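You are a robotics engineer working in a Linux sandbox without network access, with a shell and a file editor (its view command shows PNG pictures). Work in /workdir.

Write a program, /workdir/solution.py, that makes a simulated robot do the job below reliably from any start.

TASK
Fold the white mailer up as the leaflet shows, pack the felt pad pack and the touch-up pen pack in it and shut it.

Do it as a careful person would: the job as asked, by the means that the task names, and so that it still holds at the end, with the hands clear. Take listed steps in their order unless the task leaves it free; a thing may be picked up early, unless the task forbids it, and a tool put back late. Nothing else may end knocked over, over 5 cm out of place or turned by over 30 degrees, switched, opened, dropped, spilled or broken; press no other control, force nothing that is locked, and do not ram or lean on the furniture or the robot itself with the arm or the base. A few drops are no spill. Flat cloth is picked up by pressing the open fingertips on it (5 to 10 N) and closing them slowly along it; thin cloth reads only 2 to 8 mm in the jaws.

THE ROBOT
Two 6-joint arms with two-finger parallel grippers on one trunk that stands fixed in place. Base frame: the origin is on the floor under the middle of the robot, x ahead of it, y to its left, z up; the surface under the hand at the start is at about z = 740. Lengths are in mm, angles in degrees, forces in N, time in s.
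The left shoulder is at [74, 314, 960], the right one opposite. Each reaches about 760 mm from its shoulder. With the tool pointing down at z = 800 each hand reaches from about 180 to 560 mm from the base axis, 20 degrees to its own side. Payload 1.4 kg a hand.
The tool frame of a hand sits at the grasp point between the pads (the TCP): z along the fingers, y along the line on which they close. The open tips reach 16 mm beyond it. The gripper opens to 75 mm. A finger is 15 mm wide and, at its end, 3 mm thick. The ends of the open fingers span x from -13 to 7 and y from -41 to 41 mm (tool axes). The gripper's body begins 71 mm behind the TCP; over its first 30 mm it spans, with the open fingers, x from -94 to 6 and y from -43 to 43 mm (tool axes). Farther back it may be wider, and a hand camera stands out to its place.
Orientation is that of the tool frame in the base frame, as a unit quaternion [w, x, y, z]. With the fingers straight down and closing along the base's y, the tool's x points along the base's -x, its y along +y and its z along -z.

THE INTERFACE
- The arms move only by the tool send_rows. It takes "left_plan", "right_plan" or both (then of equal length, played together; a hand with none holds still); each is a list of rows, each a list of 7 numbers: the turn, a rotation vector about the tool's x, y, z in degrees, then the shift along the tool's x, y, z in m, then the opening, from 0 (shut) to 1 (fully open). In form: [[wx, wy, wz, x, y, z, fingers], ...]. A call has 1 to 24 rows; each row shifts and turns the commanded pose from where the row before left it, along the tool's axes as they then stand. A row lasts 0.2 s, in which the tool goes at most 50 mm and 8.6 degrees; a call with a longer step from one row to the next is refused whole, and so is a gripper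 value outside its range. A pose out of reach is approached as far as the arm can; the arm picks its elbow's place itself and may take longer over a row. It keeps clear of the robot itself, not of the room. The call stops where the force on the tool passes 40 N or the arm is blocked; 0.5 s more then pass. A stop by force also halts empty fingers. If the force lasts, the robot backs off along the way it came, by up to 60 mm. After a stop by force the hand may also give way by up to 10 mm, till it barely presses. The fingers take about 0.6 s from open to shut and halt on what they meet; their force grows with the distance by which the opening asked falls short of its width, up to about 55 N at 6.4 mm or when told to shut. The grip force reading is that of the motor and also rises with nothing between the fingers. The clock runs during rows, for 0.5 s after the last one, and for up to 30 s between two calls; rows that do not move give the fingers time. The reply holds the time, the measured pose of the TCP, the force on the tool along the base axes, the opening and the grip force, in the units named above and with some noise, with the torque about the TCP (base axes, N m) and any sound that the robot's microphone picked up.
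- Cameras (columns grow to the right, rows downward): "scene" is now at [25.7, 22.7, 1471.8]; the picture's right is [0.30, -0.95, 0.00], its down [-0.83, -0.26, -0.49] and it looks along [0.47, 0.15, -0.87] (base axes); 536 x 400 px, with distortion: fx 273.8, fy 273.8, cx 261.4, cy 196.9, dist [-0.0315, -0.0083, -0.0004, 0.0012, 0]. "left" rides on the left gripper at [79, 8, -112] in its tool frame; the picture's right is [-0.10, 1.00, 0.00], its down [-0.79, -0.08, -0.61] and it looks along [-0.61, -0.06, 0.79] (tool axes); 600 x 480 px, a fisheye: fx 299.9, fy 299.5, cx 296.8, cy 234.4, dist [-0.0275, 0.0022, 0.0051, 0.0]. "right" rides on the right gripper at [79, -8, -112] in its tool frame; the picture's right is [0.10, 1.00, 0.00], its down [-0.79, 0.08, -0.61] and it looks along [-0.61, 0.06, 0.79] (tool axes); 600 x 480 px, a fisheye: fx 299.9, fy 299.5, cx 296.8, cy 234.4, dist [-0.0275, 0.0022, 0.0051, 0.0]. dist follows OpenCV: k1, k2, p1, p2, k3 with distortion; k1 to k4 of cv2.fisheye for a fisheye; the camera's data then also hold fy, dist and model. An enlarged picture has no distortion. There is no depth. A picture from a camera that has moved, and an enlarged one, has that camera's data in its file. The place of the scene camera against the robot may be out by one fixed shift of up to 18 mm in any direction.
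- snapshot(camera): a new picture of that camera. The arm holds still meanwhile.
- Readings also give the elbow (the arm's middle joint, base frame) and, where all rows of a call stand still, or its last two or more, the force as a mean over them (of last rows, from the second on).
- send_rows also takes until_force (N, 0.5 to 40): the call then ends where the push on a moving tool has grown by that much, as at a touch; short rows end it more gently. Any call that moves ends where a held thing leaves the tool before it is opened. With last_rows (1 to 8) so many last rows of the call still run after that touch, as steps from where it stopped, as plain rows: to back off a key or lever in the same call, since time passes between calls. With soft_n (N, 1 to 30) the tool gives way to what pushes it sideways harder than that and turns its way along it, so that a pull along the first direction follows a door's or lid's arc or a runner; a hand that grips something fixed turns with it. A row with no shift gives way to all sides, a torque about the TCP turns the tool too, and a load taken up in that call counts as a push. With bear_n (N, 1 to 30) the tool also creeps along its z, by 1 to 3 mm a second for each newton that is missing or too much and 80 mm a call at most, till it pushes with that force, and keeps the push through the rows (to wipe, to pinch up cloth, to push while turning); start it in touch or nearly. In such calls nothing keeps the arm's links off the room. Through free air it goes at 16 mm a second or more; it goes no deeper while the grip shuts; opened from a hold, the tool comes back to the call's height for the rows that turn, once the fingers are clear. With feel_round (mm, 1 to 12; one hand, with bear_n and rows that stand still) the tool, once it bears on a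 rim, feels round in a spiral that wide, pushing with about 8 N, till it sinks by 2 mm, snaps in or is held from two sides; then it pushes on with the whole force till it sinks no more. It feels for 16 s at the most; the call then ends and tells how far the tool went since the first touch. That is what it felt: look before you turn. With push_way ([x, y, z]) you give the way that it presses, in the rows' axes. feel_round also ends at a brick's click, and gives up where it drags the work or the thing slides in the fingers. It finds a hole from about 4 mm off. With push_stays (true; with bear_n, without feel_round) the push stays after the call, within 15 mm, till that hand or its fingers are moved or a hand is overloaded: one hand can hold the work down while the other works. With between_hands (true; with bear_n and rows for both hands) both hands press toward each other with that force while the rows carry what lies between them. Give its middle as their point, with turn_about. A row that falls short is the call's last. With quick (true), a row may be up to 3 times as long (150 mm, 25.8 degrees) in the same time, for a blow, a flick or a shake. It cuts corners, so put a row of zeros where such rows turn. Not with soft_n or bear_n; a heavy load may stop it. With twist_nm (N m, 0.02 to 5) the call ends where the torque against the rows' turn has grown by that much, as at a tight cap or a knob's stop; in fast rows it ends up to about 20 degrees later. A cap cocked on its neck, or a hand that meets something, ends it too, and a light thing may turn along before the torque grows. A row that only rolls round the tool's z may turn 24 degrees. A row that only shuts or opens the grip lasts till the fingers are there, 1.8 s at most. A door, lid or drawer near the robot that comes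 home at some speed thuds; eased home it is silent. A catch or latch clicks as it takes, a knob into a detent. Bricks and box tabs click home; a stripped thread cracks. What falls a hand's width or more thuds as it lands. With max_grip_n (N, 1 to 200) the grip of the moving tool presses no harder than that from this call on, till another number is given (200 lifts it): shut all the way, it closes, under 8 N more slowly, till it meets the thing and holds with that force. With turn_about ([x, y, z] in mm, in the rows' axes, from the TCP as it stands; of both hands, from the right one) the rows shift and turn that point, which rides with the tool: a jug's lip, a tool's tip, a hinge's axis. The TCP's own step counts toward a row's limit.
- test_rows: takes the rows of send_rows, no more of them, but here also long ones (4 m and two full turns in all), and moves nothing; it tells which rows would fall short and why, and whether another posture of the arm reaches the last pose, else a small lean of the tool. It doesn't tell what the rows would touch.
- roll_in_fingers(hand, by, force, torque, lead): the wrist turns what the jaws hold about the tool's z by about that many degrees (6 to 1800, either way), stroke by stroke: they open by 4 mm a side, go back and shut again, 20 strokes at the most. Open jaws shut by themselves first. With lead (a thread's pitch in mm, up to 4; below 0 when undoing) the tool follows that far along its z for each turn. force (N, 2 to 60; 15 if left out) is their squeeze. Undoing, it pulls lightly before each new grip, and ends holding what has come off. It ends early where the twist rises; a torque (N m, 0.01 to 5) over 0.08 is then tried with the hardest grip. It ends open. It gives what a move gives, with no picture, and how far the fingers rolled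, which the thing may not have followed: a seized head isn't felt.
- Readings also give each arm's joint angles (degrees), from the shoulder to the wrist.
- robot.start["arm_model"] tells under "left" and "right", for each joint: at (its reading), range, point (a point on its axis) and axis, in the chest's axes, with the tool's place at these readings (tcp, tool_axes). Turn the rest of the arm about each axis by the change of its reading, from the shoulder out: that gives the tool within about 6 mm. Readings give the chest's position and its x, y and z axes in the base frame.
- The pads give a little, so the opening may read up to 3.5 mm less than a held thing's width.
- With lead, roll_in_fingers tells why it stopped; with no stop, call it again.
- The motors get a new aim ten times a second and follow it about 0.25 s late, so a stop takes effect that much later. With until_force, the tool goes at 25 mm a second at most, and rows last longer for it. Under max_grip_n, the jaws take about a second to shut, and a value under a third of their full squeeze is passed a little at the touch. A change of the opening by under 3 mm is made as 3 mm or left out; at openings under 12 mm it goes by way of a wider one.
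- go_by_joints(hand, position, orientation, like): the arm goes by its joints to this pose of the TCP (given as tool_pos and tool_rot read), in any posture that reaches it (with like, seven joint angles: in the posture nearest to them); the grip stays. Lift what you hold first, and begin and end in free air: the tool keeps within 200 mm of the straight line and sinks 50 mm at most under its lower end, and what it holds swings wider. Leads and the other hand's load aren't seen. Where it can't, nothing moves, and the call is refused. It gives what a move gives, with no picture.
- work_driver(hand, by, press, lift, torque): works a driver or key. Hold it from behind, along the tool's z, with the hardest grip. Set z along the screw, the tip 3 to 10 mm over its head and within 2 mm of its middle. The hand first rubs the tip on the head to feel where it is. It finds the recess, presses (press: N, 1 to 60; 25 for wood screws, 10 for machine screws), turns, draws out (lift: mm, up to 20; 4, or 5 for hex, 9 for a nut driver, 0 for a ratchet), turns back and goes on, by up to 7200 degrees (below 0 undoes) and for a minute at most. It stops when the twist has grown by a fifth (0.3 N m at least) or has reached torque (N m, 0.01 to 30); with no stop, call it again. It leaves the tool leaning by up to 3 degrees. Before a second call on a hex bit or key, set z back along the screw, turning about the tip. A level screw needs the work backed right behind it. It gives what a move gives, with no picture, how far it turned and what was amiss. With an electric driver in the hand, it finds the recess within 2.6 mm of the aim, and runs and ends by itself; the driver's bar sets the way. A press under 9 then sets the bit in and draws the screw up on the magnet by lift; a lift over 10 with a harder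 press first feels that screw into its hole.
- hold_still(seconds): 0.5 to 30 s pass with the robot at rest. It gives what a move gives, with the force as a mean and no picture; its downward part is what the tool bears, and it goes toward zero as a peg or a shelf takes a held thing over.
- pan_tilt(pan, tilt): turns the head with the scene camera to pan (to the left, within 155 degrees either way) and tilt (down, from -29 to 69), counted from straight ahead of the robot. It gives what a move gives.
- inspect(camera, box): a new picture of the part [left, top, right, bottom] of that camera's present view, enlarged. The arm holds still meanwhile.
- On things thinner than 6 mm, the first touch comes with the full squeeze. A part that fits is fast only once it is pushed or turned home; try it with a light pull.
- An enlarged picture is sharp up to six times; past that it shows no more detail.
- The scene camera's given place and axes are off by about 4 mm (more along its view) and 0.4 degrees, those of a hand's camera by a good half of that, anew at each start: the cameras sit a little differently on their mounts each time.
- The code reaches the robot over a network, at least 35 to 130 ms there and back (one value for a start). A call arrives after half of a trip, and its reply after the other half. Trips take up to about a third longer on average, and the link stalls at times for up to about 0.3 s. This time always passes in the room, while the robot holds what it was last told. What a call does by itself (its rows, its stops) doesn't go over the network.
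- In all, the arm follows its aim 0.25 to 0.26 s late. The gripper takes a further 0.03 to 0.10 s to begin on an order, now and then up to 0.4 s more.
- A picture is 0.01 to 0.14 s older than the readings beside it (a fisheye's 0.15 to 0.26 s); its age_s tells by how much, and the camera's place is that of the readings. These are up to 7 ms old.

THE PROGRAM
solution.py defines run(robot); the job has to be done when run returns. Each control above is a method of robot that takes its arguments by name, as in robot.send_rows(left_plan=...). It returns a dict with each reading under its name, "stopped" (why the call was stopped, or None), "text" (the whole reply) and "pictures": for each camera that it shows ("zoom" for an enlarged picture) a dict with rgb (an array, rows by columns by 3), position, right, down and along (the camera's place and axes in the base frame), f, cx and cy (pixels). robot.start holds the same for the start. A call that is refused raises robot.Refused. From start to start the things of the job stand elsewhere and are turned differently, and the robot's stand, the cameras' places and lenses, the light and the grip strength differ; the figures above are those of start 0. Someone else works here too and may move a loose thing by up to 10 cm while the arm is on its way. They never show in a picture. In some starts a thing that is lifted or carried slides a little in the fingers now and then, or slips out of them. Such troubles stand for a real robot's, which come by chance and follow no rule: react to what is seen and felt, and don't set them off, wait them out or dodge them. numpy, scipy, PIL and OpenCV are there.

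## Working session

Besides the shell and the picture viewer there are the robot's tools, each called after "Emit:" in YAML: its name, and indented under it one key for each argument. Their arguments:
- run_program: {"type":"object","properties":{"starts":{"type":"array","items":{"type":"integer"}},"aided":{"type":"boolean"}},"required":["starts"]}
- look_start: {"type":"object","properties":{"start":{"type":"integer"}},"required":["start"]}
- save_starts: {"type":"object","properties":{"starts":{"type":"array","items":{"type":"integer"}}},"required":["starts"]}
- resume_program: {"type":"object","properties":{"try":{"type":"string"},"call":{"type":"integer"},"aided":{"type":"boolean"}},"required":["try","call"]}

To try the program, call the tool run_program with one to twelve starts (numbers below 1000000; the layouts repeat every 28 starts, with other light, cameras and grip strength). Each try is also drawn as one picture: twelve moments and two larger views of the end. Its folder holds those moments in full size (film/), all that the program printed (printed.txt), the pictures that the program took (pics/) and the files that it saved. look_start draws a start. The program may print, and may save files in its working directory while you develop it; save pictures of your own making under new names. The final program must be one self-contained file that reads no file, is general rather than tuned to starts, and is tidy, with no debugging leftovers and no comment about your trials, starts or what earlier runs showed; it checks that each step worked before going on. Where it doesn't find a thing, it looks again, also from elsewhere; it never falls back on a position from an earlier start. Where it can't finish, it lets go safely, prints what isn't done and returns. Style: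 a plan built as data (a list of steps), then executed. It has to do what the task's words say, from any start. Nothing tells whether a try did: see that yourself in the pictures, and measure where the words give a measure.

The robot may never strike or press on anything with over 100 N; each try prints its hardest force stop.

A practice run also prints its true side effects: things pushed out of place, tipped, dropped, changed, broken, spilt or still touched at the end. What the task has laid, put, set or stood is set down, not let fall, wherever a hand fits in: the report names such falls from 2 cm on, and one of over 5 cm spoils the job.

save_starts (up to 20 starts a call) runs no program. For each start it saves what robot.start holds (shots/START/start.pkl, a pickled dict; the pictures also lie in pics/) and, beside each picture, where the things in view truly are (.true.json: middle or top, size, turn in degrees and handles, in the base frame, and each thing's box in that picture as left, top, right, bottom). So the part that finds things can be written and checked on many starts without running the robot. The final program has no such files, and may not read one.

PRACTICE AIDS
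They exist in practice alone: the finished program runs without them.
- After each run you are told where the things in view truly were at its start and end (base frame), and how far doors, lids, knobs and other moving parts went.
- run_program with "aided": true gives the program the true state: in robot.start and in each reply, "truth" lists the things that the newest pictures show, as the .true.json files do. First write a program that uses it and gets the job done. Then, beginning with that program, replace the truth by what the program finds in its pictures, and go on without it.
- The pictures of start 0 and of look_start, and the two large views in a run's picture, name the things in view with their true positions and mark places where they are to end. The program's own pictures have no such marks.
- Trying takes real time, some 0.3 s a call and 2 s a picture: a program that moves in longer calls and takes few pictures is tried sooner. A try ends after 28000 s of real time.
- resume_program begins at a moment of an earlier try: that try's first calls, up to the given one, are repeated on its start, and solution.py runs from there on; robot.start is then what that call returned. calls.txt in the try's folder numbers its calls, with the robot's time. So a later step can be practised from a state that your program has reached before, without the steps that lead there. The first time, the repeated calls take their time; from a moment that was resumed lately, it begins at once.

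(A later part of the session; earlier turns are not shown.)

View /tmp/m.png

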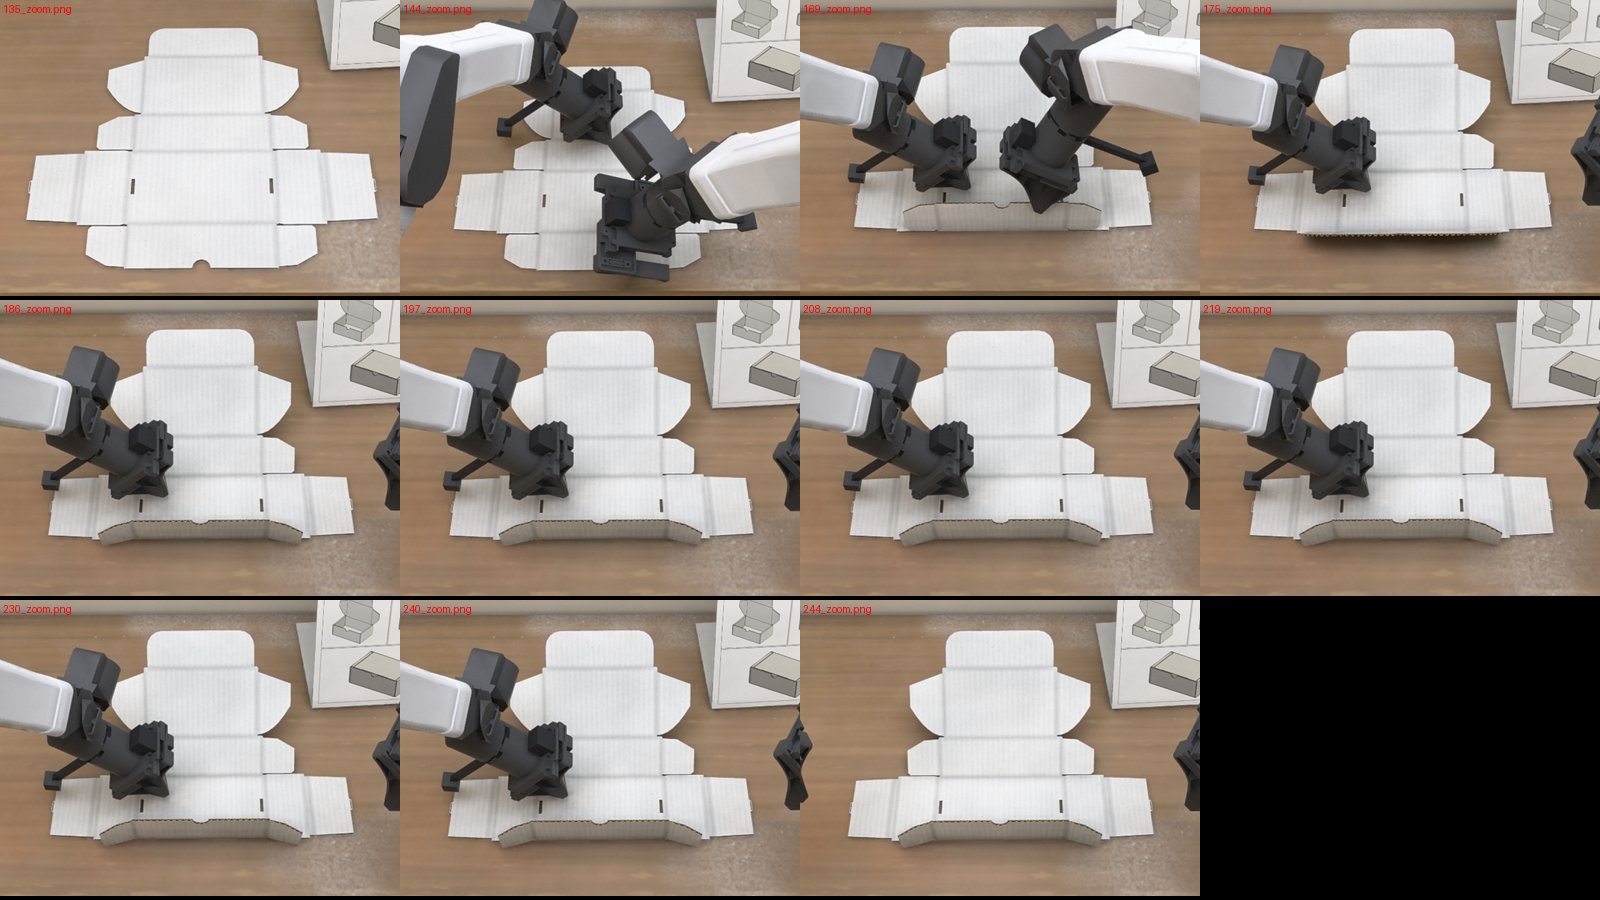

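```bash
cd /workdir; cat fin/track.py fin/main.py
```

```text
# ---------------------------------------------------------------- following the folds
def flat_labels():
    """Which panel lies at each millimetre of the flat blank."""
    labels = np.full((460, 460), -1, 'i4')
    for k, panel in enumerate(PANELS.values()):
        cv2.fillPoly(labels, [((panel[3] + [150, 230])[:, ::-1] * 16).astype('i4')], k, shift=4)
    return labels


def panel_faces(point, axis, outline):
    """A panel's outer face, which ends where the bend begins, its middle and its inner face."""
    outer = outline + 3 * np.cross(Z, axis)[:2] * (np.abs((outline - point[:2]) @ axis[1::-1]) < .1)[:, None]
    loops = (outer, -CARD / 2), (outline, 0), (outline, CARD / 2)
    return np.array([[(x, y, z, 1) for x, y in loop] for loop, z in loops])


LABELS = flat_labels()
FACES = [panel_faces(*panel[1:]) for panel in PANELS.values()]
CUTS = np.stack([EDGE_POINT + a * np.cross(Z, EDGE_NORMAL) + b * Z
                 for a, b in ((-2, -1), (2, -1), (2, 1), (-2, 1))], 1)
CUT_SHADE = 90
MOUTH = np.array([(-50, -85, 58, 1), (50, -85, 58, 1), (50, 85, 58, 1), (-50, 85, 58, 1)])
# The change of a fold that moves the card by about a millimetre.
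PER_MM = {'floor': .5, 'back': .4, 'lid': .5, 'outer': .6}


def uncovered(view, rig):
    """The pixels in which neither an arm nor a pack stands."""
    def disc(image, P, radius):
        size = radius * view.pic['f'] / max(at(inv(view.camera), P)[2], 100)
        cv2.circle(image, view.pixels(P).clip(-9999, 9999).astype(int), int(size), 1, -1)
    covered, near = np.zeros((2, *view.r.shape), 'u1')
    hand = [*itertools.product((-80, -40, 0), (-50, 0, 50), (-55, -100)),
            *itertools.product([-10], (-35, 0, 35), [-10]), WRIST, (85, 0, -115)]
    for arm in rig.arms.values():
        T, _, points = arm.true_chain(arm.q)
        wrist = at(T, WRIST)
        motor = unit(points[4] - wrist)
        for a, b, radius in ((points[2], points[3], 56), (points[3], wrist, 45),
                             (wrist + 50 * motor, wrist + 85 * motor, 40), (*at(T, [[0, 0, -122], [85, 0, -120]]), 13)):
            for P in np.linspace(a, b, 12):
                disc(covered, P, radius)
        for P in at(T, hand):
            disc(near, P, 48)
    packs = (view.green < .86) | (view.tint('felt pad pack')[1] > .6) & (view.r < .5)
    packs = grown(opened(packs.astype('u1'), 7), 5)
    dark = grown(opened((view.r < .62).astype('u1'), 9), 9)
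    return 1 - (covered | packs | near & dark)


class Likeness:
    """Compares an enlarged picture with drawings of the mailer: its white faces, less the brown cut edges."""

    def __init__(self, view, scenery, known, lit):
        self.view, self.scenery, self.known = view, (scenery * 255).astype('u1'), known
        self.card, pic = (view.faces(lit) * 255).astype('u1'), view.pic
        self.lens = np.array([[pic['f'], 0, pic['cx']], [0, pic['f'], pic['cy']], [0, 0, 1]]) @ inv(view.camera)[:3]

    def drawing(self, box, folds):
        """The panels, the shade in the tray as the lid comes down, and the cut edges that no panel hides."""
        def pixels(P):
            return (P[..., :2] / P[..., 2:] * 16).astype('i4')

        def paint(k):
            for face in pixels(FACES[k][int(eyes[k, 2] > 0):][:2] @ lenses[k].T):
                cv2.fillPoly(image, [face], 255, shift=4)
        poses = np.array(list(panel_poses(box, folds).values()))
        image, lenses, back = self.scenery.copy(), self.lens @ poses, np.linalg.inv(poses)
        eyes = (back @ self.view.camera[:, 3])[:, :3]
        for k in range(len(poses)):
            paint(k)
        if folds['lid'] > 15:
            cv2.fillPoly(image, [pixels(MOUTH @ lenses[0].T)], np.interp(folds['lid'], [15, 55], [255, 40]), shift=4)
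            for name in ('lid', 'tuck'):
                paint(list(PANELS).index(name))
        facing = ((eyes[EDGE_PANEL] - EDGE_POINT) * EDGE_NORMAL).sum(1) > 90
        panel = EDGE_PANEL[facing]
        points = poses[panel] @ np.c_[EDGE_POINT + EDGE_NORMAL, np.ones(len(facing))][facing, :, None]
        points = (points[..., 0] @ back.transpose(0, 2, 1))[..., :3]
        heights = eyes[:, None, 2:]
        share = (points[..., 2:] - np.sign(heights) * CARD / 2) / (points[..., 2:] - heights + 1e-9)
        crossing = np.clip(points + share * (eyes[:, None] - points) + [150.5, 230.5, 0], 0, 459).astype(int)
        covered = (LABELS[crossing[..., 0], crossing[..., 1]] == np.arange(len(poses))[:, None]) & (share[..., 0] > 0)
        cuts = CUTS[facing] @ lenses[panel, :, :3].transpose(0, 2, 1) + lenses[panel, None, :, 3]
        for cut in pixels(cuts[~covered.any(0)]):
            cv2.fillConvexPoly(image, cut, CUT_SHADE, shift=4)
        return image

    def difference(self, a, b, level):
        """Where two images differ, at a scale halved so many times; edges count for more than even shading."""
        image = cv2.subtract(a, b, mask=self.known, dtype=cv2.CV_32F)
        for _ in range(level):
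            image = cv2.pyrDown(image)
        return (image - .85 * cv2.GaussianBlur(image, (0, 0), 2)).ravel() * (2 ** level / 255)

    def misfit(self, box, folds, level):
        """About how many pixels the drawing gets wrong."""
        return np.square(self.difference(self.card, self.drawing(box, folds), level)).sum()

    def best(self, options, level):
        """Of options (pose, folds, how far-fetched), the pose and folds that are most like the picture."""
        return min(options, key=lambda option: self.misfit(*option[:2], level) + option[2])[:2]

    def refine(self, box, folds, free, levels):
        """Damped Gauss-Newton steps on blurred pictures; what the picture does not show stays as it is."""
        def state(x):
            x = x * scale
            return slid(box, x[:3]), {**folds, **{name: folds[name] + a for name, a in zip(free, x[3:])}}

        def drawn(x):
            return self.drawing(*state(x))
        scale = np.array([1, 1, .3] + [PER_MM.get(name.split()[-1], 1.2) for name in free])
        x, each = np.zeros(len(scale)), np.eye(len(scale))
        for level in levels:
            step = 2 ** level
            J = np.array([self.difference(drawn(x + d), drawn(x - d), level) for d in each * step / 2]) / step
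            x += np.linalg.solve(J @ J.T + .2 * each, J @ self.difference(self.card, drawn(x), level) - .1 * x)
        return state(x)

    def likely(self, box, folds, loose, count):
        """The few settings of the loose creases that are most like the picture, and well apart."""
        grid = np.array([*itertools.product(*loose.values())])
        options = [{**folds, **dict(zip(loose, angles))} for angles in grid]
        misfits = np.array([self.misfit(box, option, 2) for option in options])
        for _ in range(count if loose else 0):
            k = misfits.argmin()
            misfits[np.abs(grid[:, :2] - grid[k, :2]).max(1) < 16] = np.inf
            yield options[k]

    def agreement(self, box, folds):
        """How much of the drawing's contrast is found in the picture, from 0 to 1."""
        drawn, seen = (self.difference(image, self.scenery, 1) for image in (self.drawing(box, folds), self.card))
        return drawn @ seen / np.sqrt((drawn @ drawn) * (seen @ seen) + 1)

    def fit(self, box, folds, slack, loose, reach):
        """The pose and folds that the picture shows. slack: creases that may have given a little;
        loose: the angles at which others may stand; reach: how far to search."""
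        def settle(box, folds):
            for name in slack:
                if name not in loose:
                    options = [(box, {**folds, name: folds[name] + a}, .5 * abs(a)) for a in range(-24, 25, 3)]
                    box, folds = self.best(options, 2)
            return *self.refine(box, folds, free, (2, 2, 1)), 0

        def settled(box, folds, count):
            return [settle(box, option) for option in (folds, *self.likely(box, folds, loose, count))]
        free = list(dict.fromkeys([*slack, *loose]))
        found = self.best(settled(box, folds, 3), 1)
        folds = {**folds, **{name: found[1][name] for name in loose}}
        shifts, turns = range(-36 * reach, 36 * reach + 1, 12), range(-15 * reach, 15 * reach + 1, 5)
        moved = self.best([(slid(box, move), folds, .5 * np.linalg.norm(move) / reach)
                           for move in itertools.product(shifts, shifts, turns)], 3)[0]
        moved = self.refine(moved, folds, (), (3, 3, 2))[0]
        found = self.best([(*found, 0), *settled(moved, folds, 2)], 1)
        return self.refine(*found, free, (1, 1))


class Eyes:
    """The head camera, held still over the table."""

    def __init__(self, rig, pan, tilt):
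        self.rig, self.levelling, self.gaze = rig, np.eye(4), (pan, tilt)
        rig.call('pan_tilt', pan=pan, tilt=tilt)
        self.whole, self.scenery = self.wide(), 0

    def view(self, pic, wood=None):
        return View(pic, self.levelling @ camera_pose(pic), wood)

    def wide(self):
        return self.view(self.rig.call('snapshot', camera='scene')['pictures']['scene'])

    def glance(self, aside):
        """A picture with the head turned aside, after which it turns back."""
        pan, tilt = self.gaze
        self.rig.call('pan_tilt', pan=pan + aside, tilt=tilt)
        view = self.wide()
        self.rig.call('pan_tilt', pan=pan, tilt=tilt)
        return view

    def zoom(self, points, margin=9):
        """An enlarged picture that holds these points."""
        uv, size = self.whole.pixels(points), np.array(self.whole.r.shape[::-1])
        half = size * min(.5, max(1 / 12, *((np.ptp(uv, axis=0) / 2 + margin) / size)))
        middle = np.clip((uv.min(0) + uv.max(0)) / 2, half, size - half)
        box = [int(v) for v in (*(middle - half), *(middle + half))]
        return self.view(self.rig.call('inspect', camera='scene', box=box)['pictures']['zoom'], self.whole.wood)

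    def blank(self, level=False):
        """Pose of the flat blank, or None. It lies level, so it can also show how the camera is tilted."""
        self.whole = self.wide()
        rough = spot_blank(self.whole)
        if rough is None:
            return None
        view = self.zoom(at(rough, EDGE_POINT))
        moved, spread = (nudge, [9, 9, 12, .5, .5, 3]) if level else (slid, [9, 9, 3.])
        _, T, count, share = fit_flat(view.pic, lambda x: (view.camera, moved(rough, x)), np.array(spread),
                                      (12, 8, 4, 3, 3))
        if count < 120 or share < .7:
            return None
        flat = on_table(*T[:2, 3], heading(T))
        self.levelling = flat @ inv(T) @ self.levelling
        covered = np.zeros(self.whole.r.shape, 'u1')
        for outline in FACES:
            cv2.fillPoly(covered, [self.whole.pixels(at(T, outline[1, :, :3])).round().astype('i4')], 1)
        # What else looks white, such as a glare on the table, is kept in mind so as not to take it for card.
        self.scenery = np.where(uncovered(self.whole, self.rig) > grown(covered, 7), self.whole.faces(), self.scenery)
        return flat

    def mailer(self, box, folds, slack, loose):
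        """The pose and folds of the mailer, which were these. It is sought farther off if they fit badly."""
        states = [folds] + [{**folds, name: a} for name, span in loose.items()
                            for a in np.linspace(span[0], span[-1], 4)]
        points = np.concatenate([at(T, outline[1, :, :3]) for state in states
                                 for T, outline in zip(panel_poses(box, state).values(), FACES)])
        best = (-1, None)
        for reach in (1, 3):
            view = self.zoom(points, 13 * reach)
            ground = on_level(view.pic, view.camera, np.indices(view.r.shape)[::-1].reshape(2, -1).T, TABLE)
            behind = sample(self.scenery, self.whole.pixels(ground)).reshape(view.r.shape)
            likeness = Likeness(view, behind, uncovered(view, self.rig), lit='lid' in loose)
            found = likeness.fit(box, folds, slack, loose, reach)
            best = max(best, (likeness.agreement(*found), found), key=lambda option: option[0])
            self.rig.log(best[0])
            if best[0] > .75:
                break
        if best[0] < .5:
            raise Trouble('the mailer is not to be seen')
        return best[1]


# ---------------------------------------------------------------- the plan
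# done: the check of a step's result. loose: the angles at which the creases that it works on may stand after it.
Step = collections.namedtuple('Step', 'title action arguments done loose', defaults=[{}])
TRIES = 6


def fold(title, action, arguments, crease, least, span):
    return Step(title, action, arguments, lambda job: job.folds[crease] >= least, {crease: range(*span, 3)})


def park(name, hand):
    return Step(f'lay the {name} aside', Job.park, (name, hand), lambda job: job.parked(name))


def pack(name, hand):
    return Step(f'pack the {name}', Job.pack_in, (name, hand), lambda job: name in job.packed)


def spread(side):
    return Step(f'bend the {side} wing back', Job.spread_wing, (side,), lambda job: job.folds[side + ' wing'] < 6,
                {side + ' wing': range(-30, 40, 3)})


def side_wall(side):
    outer, top, inner = (f'{side} {name}' for name in ('outer', 'top', 'inner'))
    return [Step(f'lift the {side} flap', Job.lift_flap, (side,), lambda job: job.flap_height(side) > 14,
                 {top: range(0, 50, 6), inner: range(0, 40, 8), outer: range(0, 20, 6)}),
            Step(f'roll the {side} flap over', Job.roll_flap, (side,), lambda job: side in job.locked,
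                 {outer: range(0, 91, 9), top: range(0, 91, 16), inner: range(0, 101, 20)})]


PLAN = [
    Step('find the mailer', Job.survey, (), lambda job: job.place is not None),
    Step('calibrate the arms', Job.calibrate, (), lambda job: job.calibrations > 0),
    park('felt pad pack', 'right'),
    park('pen pack', 'left'),
    Step('slide the mailer between the hands', Job.slide_blank, (), Job.in_place),
    Step('calibrate the arms there', Job.calibrate, (), lambda job: job.calibrations > 1),
    park('felt pad pack', 'right'),
    park('pen pack', 'left'),
    Step('raise the front wall', Job.raise_front, ('right',), lambda job: job.folds['front'] >= 30,
         {'front': range(0, 120, 5), 'back': range(0, 50, 10), 'floor': range(0, 45, 10)}),
    fold('fold the front wall up', Job.push_front, ('right',), 'front', 78, (20, 120)),
    fold('raise the back wall', Job.push_back, ('left', 'side of floor', 98), 'back', 44, (10, 110)),
    fold('fold the back wall up', Job.push_back, ('left', 'flap', 158), 'back', 78, (10, 110)),
    *map(spread, HANDS),
    *[fold(f'fold the {side} {wall} ear in', Job.fold_ear, (side, wall), f'{side} {wall} ear', 86, (-30, 120))
      for side in HANDS for wall in ('front', 'back')],
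    fold('square the front wall', Job.square_wall, ('left', 'front'), 'front', 83, (55, 110)),
    fold('square the back wall', Job.square_wall, ('left', 'back'), 'back', 84, (55, 110)),
    *side_wall('right'),
    *side_wall('left'),
    pack('felt pad pack', 'right'),
    pack('pen pack', 'left'),
    fold('fold the tuck in', Job.fold_tuck, ('right',), 'tuck', 64, (-10, 120)),
    fold('fold the right wing in', Job.fold_wing, ('right',), 'right wing', 83, (-20, 120)),
    fold('fold the left wing in', Job.fold_wing, ('left',), 'left wing', 83, (-20, 120)),
    Step('shut the lid', Job.shut_lid, ('left',), Job.is_shut, {'lid': range(-4, 95, 4), 'tuck': range(45, 111, 8)}),
]


def carry_out(job, step):
    """Do a step, and again if need be, till its result is seen. Tells whether it was."""
    job.loose = step.loose
    for job.tries in range(TRIES):
        if step.done(job):
            return True
        job.log('== %s try %d' % (step.title, job.tries))
        try:
            step.action(job, *[job.rig.arms.get(word, word) for word in step.arguments])
            if step.loose:
                job.look()
        except (Trouble, job.rig.robot.Refused) as trouble:
            print(f'{step.title}: {trouble}')
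            job.log('trouble %s' % trouble)
            with contextlib.suppress(Trouble, job.rig.robot.Refused):
                job.recover()
    return step.done(job)


def run(robot):
    job = Job(robot)
    for k, step in enumerate(PLAN):
        if not carry_out(job, step):
            print('Not done:', '; '.join(later.title for later in PLAN[k:]))
            break
    else:
        print('The mailer is folded, packed and shut.')
    with contextlib.suppress(Trouble, robot.Refused):
        job.recover()
        job.clear_view()
```

```bash
cd /workdir; cat fin/prep.py
```

```text
# ---------------------------------------------------------------- getting ready
GRASP_HEIGHT = 8
# The head's pan and tilt from which to look for the mailer, one after the other.
GAZES = [(0, 60), (0, 54), (15, 58), (-15, 58), (0, 66), (30, 58)]
# From where the hands' cameras look at the blank: the place against its middle, and azimuth, dip and roll.
SIGHTS = [(-70, 130, 130, 50, 80, 0), (-20, 110, 90, 85, 55, 0), (-30, 100, 80, 80, 50, 70),
          (-70, 110, 80, 20, 55, 0), (-50, 110, 80, 50, 55, -60)]


def at_rest(arm, aside=420):
    """A hand's pose high up and out of the head camera's view."""
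    return pose([250, arm.side * aside, 950], DOWN)


def lowest(R, opening):
    """The corner of the fingertips that is lowest in this orientation."""
    corners = np.array([[x, y, TIP] for x in (-6, 6) for y in (-opening / 2, opening / 2)])
    height = corners @ R[2]
    return corners[height < height.min() + .01].mean(0)


def grasps(pack, dip, offset=0.):
    """The two poses that take a pack by its long sides, with the fingers leaning only along it."""
    return [tips_at([*at(pack, -way * offset * X)[:2], TABLE + GRASP_HEIGHT], tool(heading(pack) + 90 - 90 * way, dip))
            for way in (1, -1)]


def carried(start, end, spin, n=7):
    """Poses from start to the place end, turned by spin about the upright on the way."""
    return [pose(start[:3, 3] + (end - start[:3, 3]) * t, rot(Z, spin * t) @ start[:3, :3])
            for t in np.linspace(0, 1, n)]


class Bench:
    """Finding the things, and bringing them to where both hands can work on them."""

    def __init__(self, robot):
        self.rig = Rig(robot)
        self.left, self.right = self.rig.left, self.rig.right
        self.eyes = self.box = self.place = self.edge = self.leaflet = None
        self.packs, self.taken, self.calibrations, self.tries = {}, {}, 0, 0

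    def other(self, arm):
        return self.left if arm is self.right else self.right

    def move(self, paths, **options):
        stopped = self.rig.move(paths, **options)
        if stopped:
            raise Trouble(stopped)

    def go(self, arm, *waypoints, **options):
        self.move({arm: list(waypoints)}, **options)

    def clearance(self, arm, q):
        """How far the hand and forearm are from the leaflet in this posture."""
        T, _, points = arm.true_chain(q)
        links = [points[2:5].mean(0), *points[2:5], 2 * points[4] - at(T, WRIST)]
        return min(off_leaflet(self.leaflet, at(T, HAND)), off_leaflet(self.leaflet, links) - 45)

    def ease(self, arm, poses):
        """The least margin to the joints' stops (degrees) and the leaflet (mm) at these poses; -1 if out of reach."""
        margins = [min(arm.margin(q), self.clearance(arm, q) - 10) for q in arm.postures(poses)]
        return min(margins) if len(margins) == len(poses) else -1

    def free_route(self, arm, goal):
        """Joint readings through which the arm gets to this pose, if need be by way of places nearer the robot."""
        def drawn(T, height):
            return [*arm.postures([pose([min(T[0, 3], 390), T[1, 3], max(T[2, 3], height)], T[:3, :3])])]

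        def routes():
            yield end
            for height in (860, 920):
                first, second = drawn(arm.goal, height), drawn(goal, height)
                yield from (second + end, first + end, first + second + end)
            yield first + [*arm.postures([at_rest(arm)])] + second + end

        def room(route):
            steps = [q for a, b in zip([arm.goal_q, *route], route) for q in np.linspace(a, b, 12)]
            return [min(self.clearance(arm, q), at(arm.true_chain(q)[0], HAND)[:, 2].min() - TABLE) for q in steps]
        end = [*arm.postures([goal])]
        if not end:
            raise Trouble(f'the {arm.name} arm does not reach {goal[:3, 3].round()}')
        for route in routes():
            rooms = room(route)
            if min(rooms) > min(30, rooms[0] - 4, rooms[-1] - 4):
                return route
        raise Trouble(f'the {arm.name} arm finds no free way')

    def travel(self, goals, **options):
        stopped = self.rig.travel({arm: self.free_route(arm, T) for arm, T in goals.items()}, **options)
        if stopped:
            raise Trouble(stopped)

    def clear_view(self, *arms, aside=420):
        self.travel({arm: at_rest(arm, aside) for arm in arms or (self.left, self.right)})

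    def find_blank(self, level=False):
        for aside in (None, 420, 520):
            if aside:
                self.clear_view(aside=aside)
            self.box = self.eyes.blank(level)
            if self.box is not None:
                return
        raise Trouble('the flat mailer is not to be seen')

    def survey(self):
        """Find the blank, the table's edge and the leaflet, and choose a work place."""
        self.clear_view()
        self.eyes = Eyes(self.rig, *GAZES[self.tries])
        self.find_blank(level=True)
        view = self.eyes.wide()
        self.edge = spot_table_edge(view)
        self.leaflet = spot_leaflet(view, self.box, self.edge)
        if self.leaflet is None:
            self.leaflet = spot_leaflet(self.eyes.glance(-25), self.box, self.edge)
        self.choose_place()

    def choose_place(self):
        """Where both hands reach the mailer, clear of the leaflet. On a far table it juts over the edge."""
        near, left = (np.inf, -np.inf) if self.leaflet is None else self.leaflet
        x = np.median([self.edge + 128, 434, near - 100] if self.edge < 315 else [self.edge + 70, 434, self.edge + 80])
        self.place = on_table(x, max(20, left + np.interp(near - x, [100, 170, 220], [168, 152, 120])))

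    def sight(self, arm, wide=False):
        """Learn from the flat blank in the hand's camera where the hand truly is."""
        pic = self.rig.snapshot(arm)
        if not arm.sightings:
            arm.mount = fit_mount(pic, arm.mount)
        tilts = [(0, 0, 0), *np.r_[np.eye(3), -np.eye(3)] * 5] if wide else [(0, 0, 0)]
        reaches = (40, 25, 14, 8, 4, 3, 3) if wide else (8, 4, 3, 3)
        for tilt in tilts:
            guess = nudge(arm.now, [0, 0, 0, *tilt])
            camera, _, count, share = fit_flat(pic, lambda x: (nudge(guess, x) @ arm.mount, self.box),
                                               np.array([8, 8, 8, 4, 4, 4.]), reaches)
            if share > .75 and count > 60:
                arm.learn(camera)
                return True
        return False

    def calibrate(self):
        """Show each hand's camera the blank from five postures."""
        kept = {arm: (list(arm.sightings), arm.errors) for arm in (self.left, self.right)}
        blank = self.box
        middle = np.clip(blank[:3, 3], [390, -40, 0], [450, 90, FLOOR])
        self.move({arm: [OPENING] for arm in kept})
        for x, y, z, azimuth, dip, roll in SIGHTS:
            self.travel({arm: pose(middle + [x, arm.side * y, z], tool(-arm.side * azimuth, dip, -arm.side * roll))
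                         for arm in kept})
            self.move({arm: [None] for arm in kept}, rest=1)
            for arm in kept:
                self.sight(arm, wide=len(arm.sightings) < 4)
        self.clear_view()
        self.find_blank()
        shift = np.abs(at(self.box, EDGE_POINT) - at(blank, EDGE_POINT)).max()
        if shift > 2 or any(len(arm.sightings) < len(old) + 4 for arm, (old, _) in kept.items()):
            for arm in kept:
                (arm.sightings, arm.errors), arm.local = kept[arm], np.zeros(6)
            raise Trouble('the hand cameras did not see the mailer lying still')
        self.calibrations += 1

    def hand_view(self, arm):
        pic = self.rig.snapshot(arm)
        return View(pic, arm.now @ arm.mount)

    def views(self, arm):
        """Pictures of the table, from more and more places."""
        yield self.eyes.wide()
        for aside in (420, 520, 320):
            self.clear_view(aside=aside)
            yield self.eyes.wide()
            yield from map(self.hand_view, (arm, self.other(arm)))
        yield from map(self.eyes.glance, (30 * arm.side, -30 * arm.side))

    def find_pack(self, name, arm):
        for view in self.views(arm):
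            pack = spot_pack(view, name)
            if pack is not None:
                self.packs[name] = pack
                return pack
        raise Trouble(f'the {name} is not to be seen')

    def best_way(self, arm, ways):
        """Of these lists of poses, the first that stays well off the joints' stops and the leaflet, or the best."""
        best = (3, None)
        for way in ways:
            ease = self.ease(arm, [raised(way[0], 70), *way, raised(way[-1], 70)])
            best = max(best, (ease, way), key=lambda option: option[0])
            if ease > 18:
                break
        return best[1]

    def pull_in(self, arm, pack):
        """Draw a pack that lies too far off toward the shoulder, with the fingertips on its top."""
        away = unit((pack[:3, 3] - arm.points[0]) * [1, 1, 0])
        R = tool(np.degrees(np.arctan2(away[1], away[0])), 46)
        T = tips_at([*pack[:2, 3], TABLE + 17], R, lowest(R, 0))
        self.travel({arm: nudge(T, [*away[:2] * -40, 70, 0, 0, 0])})
        self.go(arm, (raised(T, 25), 16))
        near = pose(-away * 90) @ T
        self.go(arm, T, [0, 0, -5], (near, list(-2 * away - 5 * Z)), [0, 0, 0], raised(near, 70), speed=8)

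    def take(self, arm, name, ways):
        """Grip a pack. ways(pack) lists ways to carry it, each beginning with a grasp; the one chosen is returned."""
        pack, width, confirmed = self.find_pack(name, arm), PACKS[name][1], False
        for _ in range(6):
            way = self.best_way(arm, ways(pack))
            if way is None:
                self.pull_in(arm, pack)
                seen = None
            else:
                self.travel({arm: raised(way[0], 70)})
                self.go(arm, OPENING, rest=1)
                seen = spot_pack(self.hand_view(arm), name)
                if seen is None and confirmed:
                    # Glare can hide a pack from the hand's camera; the head's has seen it here twice.
                    seen = pack
            if seen is None:
                self.clear_view(arm)
                before, pack = pack, self.find_pack(name, arm)
                confirmed = np.linalg.norm(gap(before, pack)[0]) < 6
                continue
            swing = wrap(2 * (heading(seen) - heading(pack))) / 2
            if np.linalg.norm(gap(pack, seen)[0]) < 15 and abs(swing) < 8:
                break
            pack = seen
        else:
            raise Trouble(f'the {name} cannot be reached')
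        self.log('seen %s' % np.r_[gap(pack, seen)[0][:2], swing])
        grasp = slid(pack, [*gap(pack, seen)[0][:2], swing]) @ inv(pack) @ way[0]
        self.go(arm, raised(grasp, 26), speed=8, rest=1)
        still = spot_pack(self.hand_view(arm), name)
        self.log('still %s' % (still is not None and gap(seen, still)[0][:2]))
        shift = gap(seen, seen if still is None else still)[0]
        if 8 < np.linalg.norm(shift) < 35:
            grasp = pose(shift) @ grasp
            self.go(arm, raised(grasp, 26), speed=8, rest=1)
        if np.linalg.norm(shift) < 35:
            self.go(arm, min(OPENING, width + 26), grasp, speed=8, rest=1)
            self.log('lag %s' % gap(grasp, arm.now)[0])
            if gap(grasp, arm.now)[0][2] > 3:
                self.go(arm, raised(grasp, -3.5), rest=2)
            self.log('lag %s' % gap(grasp, arm.now)[0])
            if gap(grasp, arm.now)[0][2] < 5 + self.tries:
                self.set_grip(arm, 0)
        self.log('gripped')
        if abs(arm.width - width) > 6:
            self.release(arm, OPENING)
            raise Trouble(f'the {name} was moved, or the fingers missed it')
        self.taken[arm] = grasp
        return [grasp, *way[1:]]

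    def set_grip(self, arm, opening):
        """Shut the fingers gently on a pack or open them, in one step: an opening near its width would crush it."""
        arm.grip = opening
        self.taken.pop(arm, None)
        self.go(arm, None, rest=3 if opening else 6, max_grip_n=10)

    def carry(self, arm, name, *poses, speed=14):
        self.go(arm, *poses, speed=speed, spin=5, rest=1, carrying=True)
        if arm.width < PACKS[name][1] - 6:
            raise Trouble(f'the {name} slipped out of the fingers')

    def release(self, arm, opening):
        self.set_grip(arm, opening)
        self.go(arm, (raised(arm.goal, 70), [0, 0, 0]), speed=10, max_grip_n=200)

    def put_back(self, arm):
        """Set a pack that is still in the hand down where it was taken."""
        self.go(arm, raised(arm.goal, max(0, TABLE + 100 - at(arm.goal, END)[2])), speed=10)
        self.travel({arm: raised(self.taken[arm], 95)})
        self.go(arm, self.taken[arm], speed=8, rest=1)
        self.release(arm, OPENING)

    def parked(self, name):
        """Whether a pack lies clear of the room that the hands and the mailer need, and within easy reach."""
        if name not in self.packs:
            return False
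        x, y, _ = at(self.packs[name], CUBE * PACKS[name]).T
        return np.abs(y - self.place[1, 3]).min() > 335 and x.mean() < self.place[0, 3] + 66

    def park(self, name, arm):
        """Set a pack aside, lengthwise to the robot if it can, carrying it just over the table."""
        self.find_pack(name, arm)
        if self.parked(name):
            return
        past_blank = min((at(self.box, EDGE_POINT)[:, 1] * arm.side).max() + 110, 510)
        spot = np.array([max(self.place[0, 3] - 20, self.edge + 80),
                         arm.side * max(arm.side * self.place[1, 3] + 405, past_blank), 0])

        def ways(pack):
            square = -wrap(2 * heading(pack)) / 2
            for spin, dip in itertools.product((square, square / 2, 0, 35, -35, 70, -70), (90, 75, 60)):
                for grasp in grasps(pack, dip):
                    yield carried(grasp, spot + grasp[:3, 3] * Z + rot(Z, spin) @ gap(pack, grasp)[0] * (X + Y), spin)
        way = self.take(arm, name, ways)
        self.carry(arm, name, *[raised(T, 14) for T in way])
        self.carry(arm, name, (way[-1], [0, 0, -2]), speed=4)
        self.log('down')
        self.release(arm, min(OPENING, PACKS[name][1] + 20))
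        self.clear_view(arm)
        self.find_pack(name, arm)

    def shove(self, paths):
        """Skim the fingertips over the table, a step at a time, and lift them as soon as one of them sticks."""
        def ways(k):
            return {arm: unit(gap(path[k - 1], path[k])[0]) for arm, path in paths.items()}
        stopped = self.rig.move({arm: [raised(path[0], 8), (path[0], [0, 0, -1.5])] for arm, path in paths.items()},
                                speed=8)
        for k in range(1, len(paths[self.left])):
            if stopped or any(np.linalg.norm(at(arm.goal, END) - at(arm.now, END)) > 9 for arm in paths):
                break
            stopped = self.rig.move({arm: [(paths[arm][k], list(.8 * way - 1.5 * Z))] for arm, way in ways(k).items()},
                                    speed=7)
        self.log('stroke %d of %d' % (k, len(paths[self.left]) - 1))
        back = {arm: pose(at(arm.now, END) - at(arm.goal, END) - 3 * ways(k)[arm]) @ arm.goal for arm in paths}
        self.rig.move({arm: [([0, 0, 0], raised(T, 4)), raised(T, 60)] for arm, T in back.items()}, speed=14)

    def in_place(self):
        d, w = gap(self.box, self.place)
        return abs(d[0]) < 10 and -14 < d[1] < 9 and abs(w[2]) < 3

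    def slide_blank(self):
        """Slide and turn the flat blank to its place between a fingertip of each hand, stroke by stroke.
        After that the packs are to be looked for anew."""
        pusher = Pusher((self.left, self.right), self.edge, self.leaflet, self.packs)
        for _ in range(24):
            self.find_blank()
            if self.in_place():
                self.packs.clear()
                return
            paths, blank = pusher.plan(self.box, self.place, max(25 - 9 * self.tries, 7)), self.box
            self.travel({arm: raised(path[0], 50) for arm, path in paths.items()})
            self.move({arm: [0] for arm in paths})
            if not any([self.sight(arm) for arm in paths]):
                self.find_blank()
                if np.abs(at(self.box, EDGE_POINT) - at(blank, EDGE_POINT)).max() > 8:
                    continue
                self.travel({arm: raised(path[0], 50) for arm, path in paths.items()})
            self.shove(paths)
        raise Trouble('the mailer does not follow the fingers')
```

```bash
cd /workdir; sed -n 1,330p fin/ops.py
```

```text
# ---------------------------------------------------------------- folding and packing
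MIRROR = np.diag([1., -1, 1, 1])
BACK_CREASE = np.array([51.5, 0, 0])
# Where the fingertips set a pack down: x, y, z, how far from its middle they hold it, and their lean away from the lid.
BERTHS = {'felt pad pack': (17, 43, 16, 20, 16), 'pen pack': (-16, 20, 22, 24, 9)}
# The folds of a side whose tab has clicked home.
LOCKED = {'outer': 90, 'top': 81, 'inner': 98, 'front ear': 90, 'back ear': 90}
# Where the fingertips hold the card down: x, y, their azimuth, dip and roll, and their opening.
HOLDS = {'back wall': (103, -10, (-88, 46, 0), 0), 'rear of floor': (22, 52, (-88, 46, 0), 0),
         'side of floor': (-5, 76, (-81, 42, 15), 0), 'flap': (0, 165, (-90, 46, 0), 70),
         'tray': (-5, 24, (-60, 52, 0), 0)}
# At these angles of an ear: the azimuth, dip and roll that keep the hand off the wing and the walls.
EAR_TURNS = {'front': ([-30, 30, 90, 150, 176], [-60, -70, -80, -99, -102], [48, 48, 48, 37, 34.5], [0, 0, 0, -3, -12]),
             'back': ([-35, 60, 90, 120, 176], [-42, -70, -70, -70, -52], [32, 32, 32, 28, 24], [-92] * 5)}


def swung(panel, deg, point):
    """Where a point of the flat blank gets to when this panel's crease is folded."""
    return at(hinge(*PANELS[panel][1:3], deg), point)


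class Job(Bench):
    """Poses and forces are written for the left hand, in the mailer's frame; the right hand mirrors them."""

    def __init__(self, robot):
        super().__init__(robot)
        self.holds = {self.left: None, self.right: None}
        self.folds, self.loose, self.locked, self.packed = dict.fromkeys(PANELS, 0.), {}, set(), set()

    # ---- how the mailer stands
    def slack(self):
        """The creases that may give a little while others are worked on."""
        folds = self.folds
        walls = [wall for wall in ('front', 'back') if folds[wall] > 20 and len(self.locked) < 2]
        flaps = [f'{side} {wall} ear' for side in HANDS for wall in walls]
        if folds['back'] > 42:
            flaps += ['left wing', 'right wing', 'lid']
        tuck = ['tuck'] if folds['tuck'] > 30 or 'lid' in self.holds.values() else []
        return walls + [name for name in flaps if folds[name] < 60] + tuck

    def look(self, **loose):
        """See where the mailer lies and how far its creases are folded."""
        self.box, self.folds = self.eyes.mailer(self.box, self.folds, self.slack(), loose or self.loose)

    def lock(self, side):
        """Note that a side's tab sits in its slot, which fixes the folds there."""
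        self.locked.add(side)
        self.loose = {}
        self.folds.update({f'{side} {name}': angle for name, angle in LOCKED.items()})
        if len(self.locked) == 2:
            self.folds.update(front=89.5, back=89.5)

    def see_packs(self):
        view = self.eyes.zoom(at(self.box, CUBE * [150, 230, 120]))
        self.packed = {name for name in PACKS if shows_in_tray(view, self.box, name)}
        self.log(str(self.packed))

    def frame(self, panel, folds=()):
        """A panel's pose in the mailer's frame, with these folds in place of the ones seen."""
        return panel_poses(np.eye(4), {**self.folds, **dict(folds)})[panel]

    def flap_height(self, side):
        return at(self.frame(side + ' inner'), [0, 213 if side == 'left' else -213, 0])[2]

    def is_shut(self):
        """Whether the lid lies level, with the tuck inside the front wall."""
        return self.folds['lid'] >= 86 and at(self.frame('tuck'), [240, 0, 0])[0] > -54

    # ---- moving about the mailer and holding it
    def way(self, arm, point, R, spot=END, push=(0, 0, 0), grip=None):
        """The waypoint at which this spot of the hand lies at this point."""
        M = MIRROR if arm.side < 0 else np.eye(4)
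        return self.box @ M @ tips_at(point, R, spot) @ M, grip, list((self.box @ M)[:3, :3] @ push)

    def sweep(self, arm, way, start, end, force, most, stride=18):
        """Push a panel round its crease, never far ahead of it, and the harder the more the fingertip lags."""
        angles = np.arange(start - 10, end + 20, 2.)
        tips = np.array([at(way(a)[0], END) for a in angles])
        reached, tired = start, 0
        while reached < end - 3 and tired < 3:
            aim = min(reached + stride, end + 4)
            self.go(arm, (way(aim)[0], way(aim - 10, force=force)[2]), speed=7, rest=1)
            before, reached = reached, angles[np.linalg.norm(tips - at(arm.now, END), axis=1).argmin()]
            tired += force >= most and reached < before + 4
            force = np.clip(force + np.clip(.13 * (aim - reached), -1, 2), 1, most)

    def stand_by(self, arm):
        return self.way(arm, [-60, 230, 130], tool(-60, 55))

    def leave(self, arm, opening=None, rise=12):
        """Let go, draw the hand back along its fingers and take it to the side of the mailer."""
        self.go(arm, [0, 0, 0], opening, speed=14)
        T = raised(arm.goal, rise)
        _, y, z = at(inv(self.box) @ T, END)
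        clear = 150 if self.folds['lid'] > 15 else 105
        back = np.clip(min((clear - z) / -T[2, 2], 240 - y * arm.side), 0, 130)
        self.go(arm, T, T @ pose([0, 0, -back]), speed=14)
        self.go(arm, self.stand_by(arm), speed=25)
        self.rig.anchor(arm)
        self.holds[arm] = None

    def leave_holds(self):
        for arm in self.holds:
            if self.holds[arm]:
                self.leave(arm)

    def withdraw(self, arm):
        """Set down what is in a hand, or take it off whatever it touches."""
        if arm in self.taken and arm.width > 15:
            self.put_back(arm)
        elif self.calibrations > 1 and np.linalg.norm(at(arm.now, END) - self.box[:3, 3]) < 270:
            self.leave(arm, max(30, arm.width + 12) if arm.grip < arm.width - 1.5 else None)
        elif at(arm.now, END)[2] < TABLE + 40:
            self.go(arm, [0, 0, 0], raised(arm.goal, 60), speed=14)
        self.holds[arm] = None

    def recover(self):
        """After a mishap, free both hands: first the one that was at work, unless the other is in its way."""
        busy = sorted(self.holds, key=lambda arm: bool(self.holds[arm]))
        for arm in busy * 2:
            if arm in busy:
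                with contextlib.suppress(Trouble, self.rig.robot.Refused):
                    self.withdraw(arm)
                    busy.remove(arm)
        if self.calibrations > 1:
            self.look()

    def press(self, arm, name):
        """Hold the card down with the fingertips, and see where it then lies."""
        other = self.other(arm)
        for each in (arm, other) if name == 'tray' else (arm,):
            if self.holds[each]:
                self.leave(each)
        x, y, angles, opening = HOLDS[name]
        R = tool(*angles)
        T, _, push = self.way(arm, [x, y, CARD / 2], R, lowest(R, opening), (0, 0, -24))
        self.holds[arm] = name
        self.go(arm, (raised(T, 25) @ pose([0, 0, -100]), opening), raised(T, 25))
        self.go(arm, T, push, speed=8, rest=1)
        self.log('held')
        if name != 'back wall':
            self.folds['floor'] = 0
        if self.holds[other]:
            self.leave(other)
        self.look()

    def hold(self, arm, name):
        """Hold the mailer down. If it has been pushed off its place, draw it back under the fingertips."""
        if self.holds[arm] != name:
            self.press(arm, name)
        for _ in range(3):
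            off = gap(self.box, self.place)[0]
            if name == 'flap' or np.linalg.norm(off) < 14:
                return
            push = list(arm.push)
            self.go(arm, [0, 0, -8], (pose(off) @ arm.goal, list(2.5 * unit(off) - 8 * Z)), speed=5, rest=2)
            moved = (at(arm.now, END) - at(arm.goal, END)) * (X + Y)
            self.go(arm, (pose(moved) @ arm.goal, [0, 0, -8]), push, rest=1)
            self.box = pose(off + moved) @ self.box
            self.log('drawn')
            self.look()

    def hold_wall(self, arm):
        """Pinch the front wall."""
        def wall(y, z, opening, force=0.):
            return self.way(arm, [-51.5, y, z], tool(-90, 31), (6, 0, TIP), (0, 0, -force), opening)
        if self.holds[self.other(arm)]:
            self.let_go(self.other(arm))
            self.look()
        if self.holds[arm] != 'front wall':
            self.holds[arm] = 'front wall'
            self.go(arm, wall(150, 120, 24), wall(90, 85, 24), wall(52, 46, 24), speed=14)
            self.go(arm, wall(52, 46, 0), wall(52, 46, 0, 3), rest=3, max_grip_n=40)
            self.log('hold')
            self.look()

    def hold_lid(self, arm):
        """Pinch the upright lid just over its crease."""
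        def lid(y, height, opening, force=0., azimuth=-90, dip=26):
            F = self.frame('lid')
            R = F[:3, :3] @ rot(Y, 90) @ tool(azimuth, dip)
            return self.way(arm, at(F, [109.5 + height, y, 0]), R, (6, 0, TIP), (0, 0, -force), opening)
        if self.holds[arm] != 'lid':
            self.travel({each: self.way(each, [-20, 200, 150], tool(-80, 45))[0] for each in self.holds})
            self.holds[arm] = 'lid'
            self.go(arm, self.way(arm, [-10, 175, 125], tool(-80, 38)), lid(150, 56, 50, azimuth=-83, dip=32),
                    lid(110, 40, 50, azimuth=-86, dip=29), lid(64, 22, 44), speed=16)
            self.go(arm, lid(64, 22, 0), lid(64, 22, 0, 4), rest=3, max_grip_n=45)
            self.log('hold')
            self.look()

    def let_go(self, arm):
        """Open the fingers that pinch the lid or the front wall, and draw them back."""
        opening, back, swing = (44, 85, 6 * arm.side) if self.holds[arm] == 'lid' else (24, 70, 0)
        self.holds[arm] = None
        self.go(arm, [0, 0, 0], opening, speed=14)
        self.go(arm, slid(arm.goal @ pose([0, 0, -back]), [0, 0, swing]), speed=14)

    # ---- the front and the back wall
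    def tilt_floor(self, arm):
        """Push the front edge toward the back crease till it rises: the floor stays a little tilted."""
        R = rot(Y, -6 - 2 * self.tries) @ tool(-90, 62)
        spot = lowest(R, OPENING)

        def tip(x, z, push=(0, 0, 0)):
            return self.way(arm, [x, 45, z], R, spot, push, OPENING)

        def edge(a, force, radius=160.5):
            x, _, z = at(hinge(BACK_CREASE, Y, a), [51.5 - radius, 0, -1.4])
            return tip(x, z, rot(Y, a) @ [force, 0, min(1, a / 10)])
        self.go(arm, tip(-120, 70), tip(-119, 9), rest=2)
        self.sight(arm)
        self.press(self.other(arm), 'back wall')
        self.go(arm, tip(-113, -1.4), [0, 0, -7], speed=4, rest=1)
        self.go(arm, tip(-109, -1.4, (12, 0, -7)), speed=1, rest=1)
        self.log('pushed', arm)
        for a in (0, 1, 2, 4):
            self.go(arm, edge(a, 8.5), speed=7, rest=1)
        self.log('edge', arm)
        self.go(arm, *[edge(a, 8.5) for a in (6, 10, 16, 22, 27)], speed=7)
        self.log('V', True)
        self.go(arm, edge(20, 6), edge(12, 6), edge(9, 0, 172), speed=7)
        self.log('off', True)

    def front_way(self, arm, a, radius=46, force=0., lean=None, opening=40):
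        """The front fingertip on the outside of the front wall, when that stands at this angle."""
        lean = np.interp(a, [95, 125], [25, 5]) if lean is None else lean
        return self.way(arm, swung('front', a, [-51.5 - radius, 62, -1.5]), rot(Y, -lean) @ tool(-90, 62),
                        (6, -opening / 2, TIP), rot(Y, a) @ [0, 0, force], opening)

    def raise_front(self, arm):
        """Tilt the floor about the back crease, pinch the front wall and keep it up while the floor goes down."""
        def ramp(tilt, radius, opening=56, z=0):
            point = at(hinge(BACK_CREASE, Y, tilt), [51.5 - radius, 55, z - 1.5])
            return self.way(arm, point, rot(Y, -30) @ tool(-90, 62), (6, -opening / 2, TIP), grip=opening)

        def pinch(a, tilt, force=0.):
            point = at(hinge(BACK_CREASE, Y, tilt), [-51.5, 55, 0]) + rot(Y, a) @ [-36, 0, 0]
            return self.way(arm, point, rot(Y, a - 90) @ tool(-90, 62), (6, 0, TIP), (0, 0, -force), 0)
        self.travel({each: self.stand_by(each)[0] for each in self.holds})
        juts = self.box[0, 3] - self.edge < 97
        if self.folds['back'] + self.folds['floor'] < 8 and not juts:
            self.tilt_floor(arm)
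        else:
            self.press(self.other(arm), 'back wall')
            self.go(arm, ramp(7, 190, z=90))
        under = -4 if juts else 2
        self.go(arm, ramp(7, 176), ramp(under, 172 - under), ramp(under + .2, 154), speed=6)
        self.log('in')
        self.go(arm, *[ramp(a, *along(a, [5, 30, 58], [151, 148, 139], [56, 44, 16])) for a in (*range(5, 54, 8), 58)],
                speed=8, rest=2)
        self.go(arm, pinch(59, 59), speed=4, rest=4)
        self.log('pinch', True)
        self.go(arm, *[pinch(a, a) for a in (70, 80, 88)], speed=8, rest=10)
        self.log('V', True)
        self.go(arm, pinch(75, 75), pinch(60, 60), pinch(60, 48), speed=9)
        self.leave(self.other(arm))
        self.go(arm, *[pinch(60, tilt, 2) for tilt in range(40, -1, -10)], speed=9, rest=1)
        self.go(arm, *[pinch(a, 0, 3) for a in (70, 80, 90, 100, 106)], speed=6, rest=1)
        self.log('up', True)
        self.press(self.other(arm), 'rear of floor')
        self.go(arm, self.front_way(arm, 100, 40, lean=-10, opening=20),
                *[self.front_way(arm, a) for a in range(90, 39, -10)], speed=8)
        self.leave(arm)

    def push_front(self, arm):
        """Card springs back, so a wall is first laid almost onto the floor and kept there a while."""
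        front = functools.partial(self.front_way, arm)
        self.hold(self.other(arm), 'rear of floor')
        start, end = self.folds['front'] - 14, 152
        self.go(arm, front(start + 15, 125), front(start, 80), front(start))
        self.go(arm, *[front(a, force=np.interp(a, [start, 100, 136, end], [0, 3, 3.5, 7]))
                       for a in np.linspace(start, end, 12)], speed=6, rest=3)
        self.log('front', True)
        self.rig.dwell(30)
        self.log('front')
        self.go(arm, *map(front, np.linspace(end, 60, 10)), speed=8)
        self.leave(arm)

    def push_back(self, arm, hold, end):
        """The same for the back wall, with the fingers laid behind the lid."""
        def peg(a, force=0., y=None):
            y = y or np.interp(a, [35, 70], [98, 68])
            radius = np.interp(a, [60, 100, 140], [110, 105, 48])
            azimuth, dip, below = along(a, [10, 90, 165], [-65, -85, -75], [24, 24, 35],
                                        [9 + (122 - min(y, 98)) * .8, 8, 8])
            R = tool(azimuth + max(y - 98, 0) / 5, dip, -90)
            return self.way(arm, swung('back', a, [51.5 + radius, y, -below]), R, END, rot(Y, -a) @ [0, 0, force], 0)
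        self.hold(self.other(arm), hold)
        start = max(self.folds['back'] - 14, 18)
        self.go(arm, self.way(arm, [30, 200, 110], tool(-75, 45, -45), grip=0), raised(peg(start + 20, y=185)[0], 10),
                peg(start, y=160))
        self.go(arm, peg(start), speed=12)
        self.log('under')
        self.go(arm, *[peg(a, 1.5) for a in np.linspace(start, end, 14)], speed=11, rest=2)
        self.log('back', True)
        if end > 140:
            self.go(arm, peg(end, 6), rest=2)
        self.rig.dwell(30 if end > 140 else 10)
        self.log('back')
        self.go(arm, *map(peg, np.linspace(end, .4 * end - 2, 10)), speed=12)
        self.leave(arm, rise=0)

    def spread_wing(self, arm):
        """A wing that leans in would catch the side flap, so pinch it and twist it back."""
        def wing(a, opening=0):
            point = at(self.frame('left wing', {'left wing': a}), [176, 117, 0])
            return self.way(arm, point, rot(Z, a) @ tool(-90, 54), grip=opening)
        self.hold(self.other(arm), 'flap' if self.holds[self.other(arm)] == 'flap' else 'tray')
        start = self.folds[arm.name + ' wing']
        self.go(arm, (wing(start)[0] @ pose([0, 0, -65]), 44))
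        self.go(arm, wing(start, 44), wing(start), speed=12, rest=2, max_grip_n=30)
        self.go(arm, *map(wing, np.linspace(start, -17 - 6 * self.tries, 5)), speed=5, rest=5)
        self.log('spread', True)
        self.go(arm, wing(0), speed=5)
        self.leave(arm, 44)

    # ---- the ears
    def fold_ear(self, arm, wall):
        """Lay an ear against the inside of its wall, from where it springs back to square."""
        end = 1 if wall == 'back' else -1

        def ear(a, radius=37., force=0.):
            x, y, _ = swung(wall, self.folds[wall], swung(f'left {wall} ear', a, [end * 67.5, 89.5 + radius, -7]))
            R = tool(*along(a, *EAR_TURNS[wall]))
            return self.way(arm, [x, y, 16], R, END, rot(Z, end * a) @ [-end * force, 0, 0], 0)
        self.hold(self.other(arm), 'tray')
        start = self.folds[f'{arm.name} {wall} ear'] - 20
```

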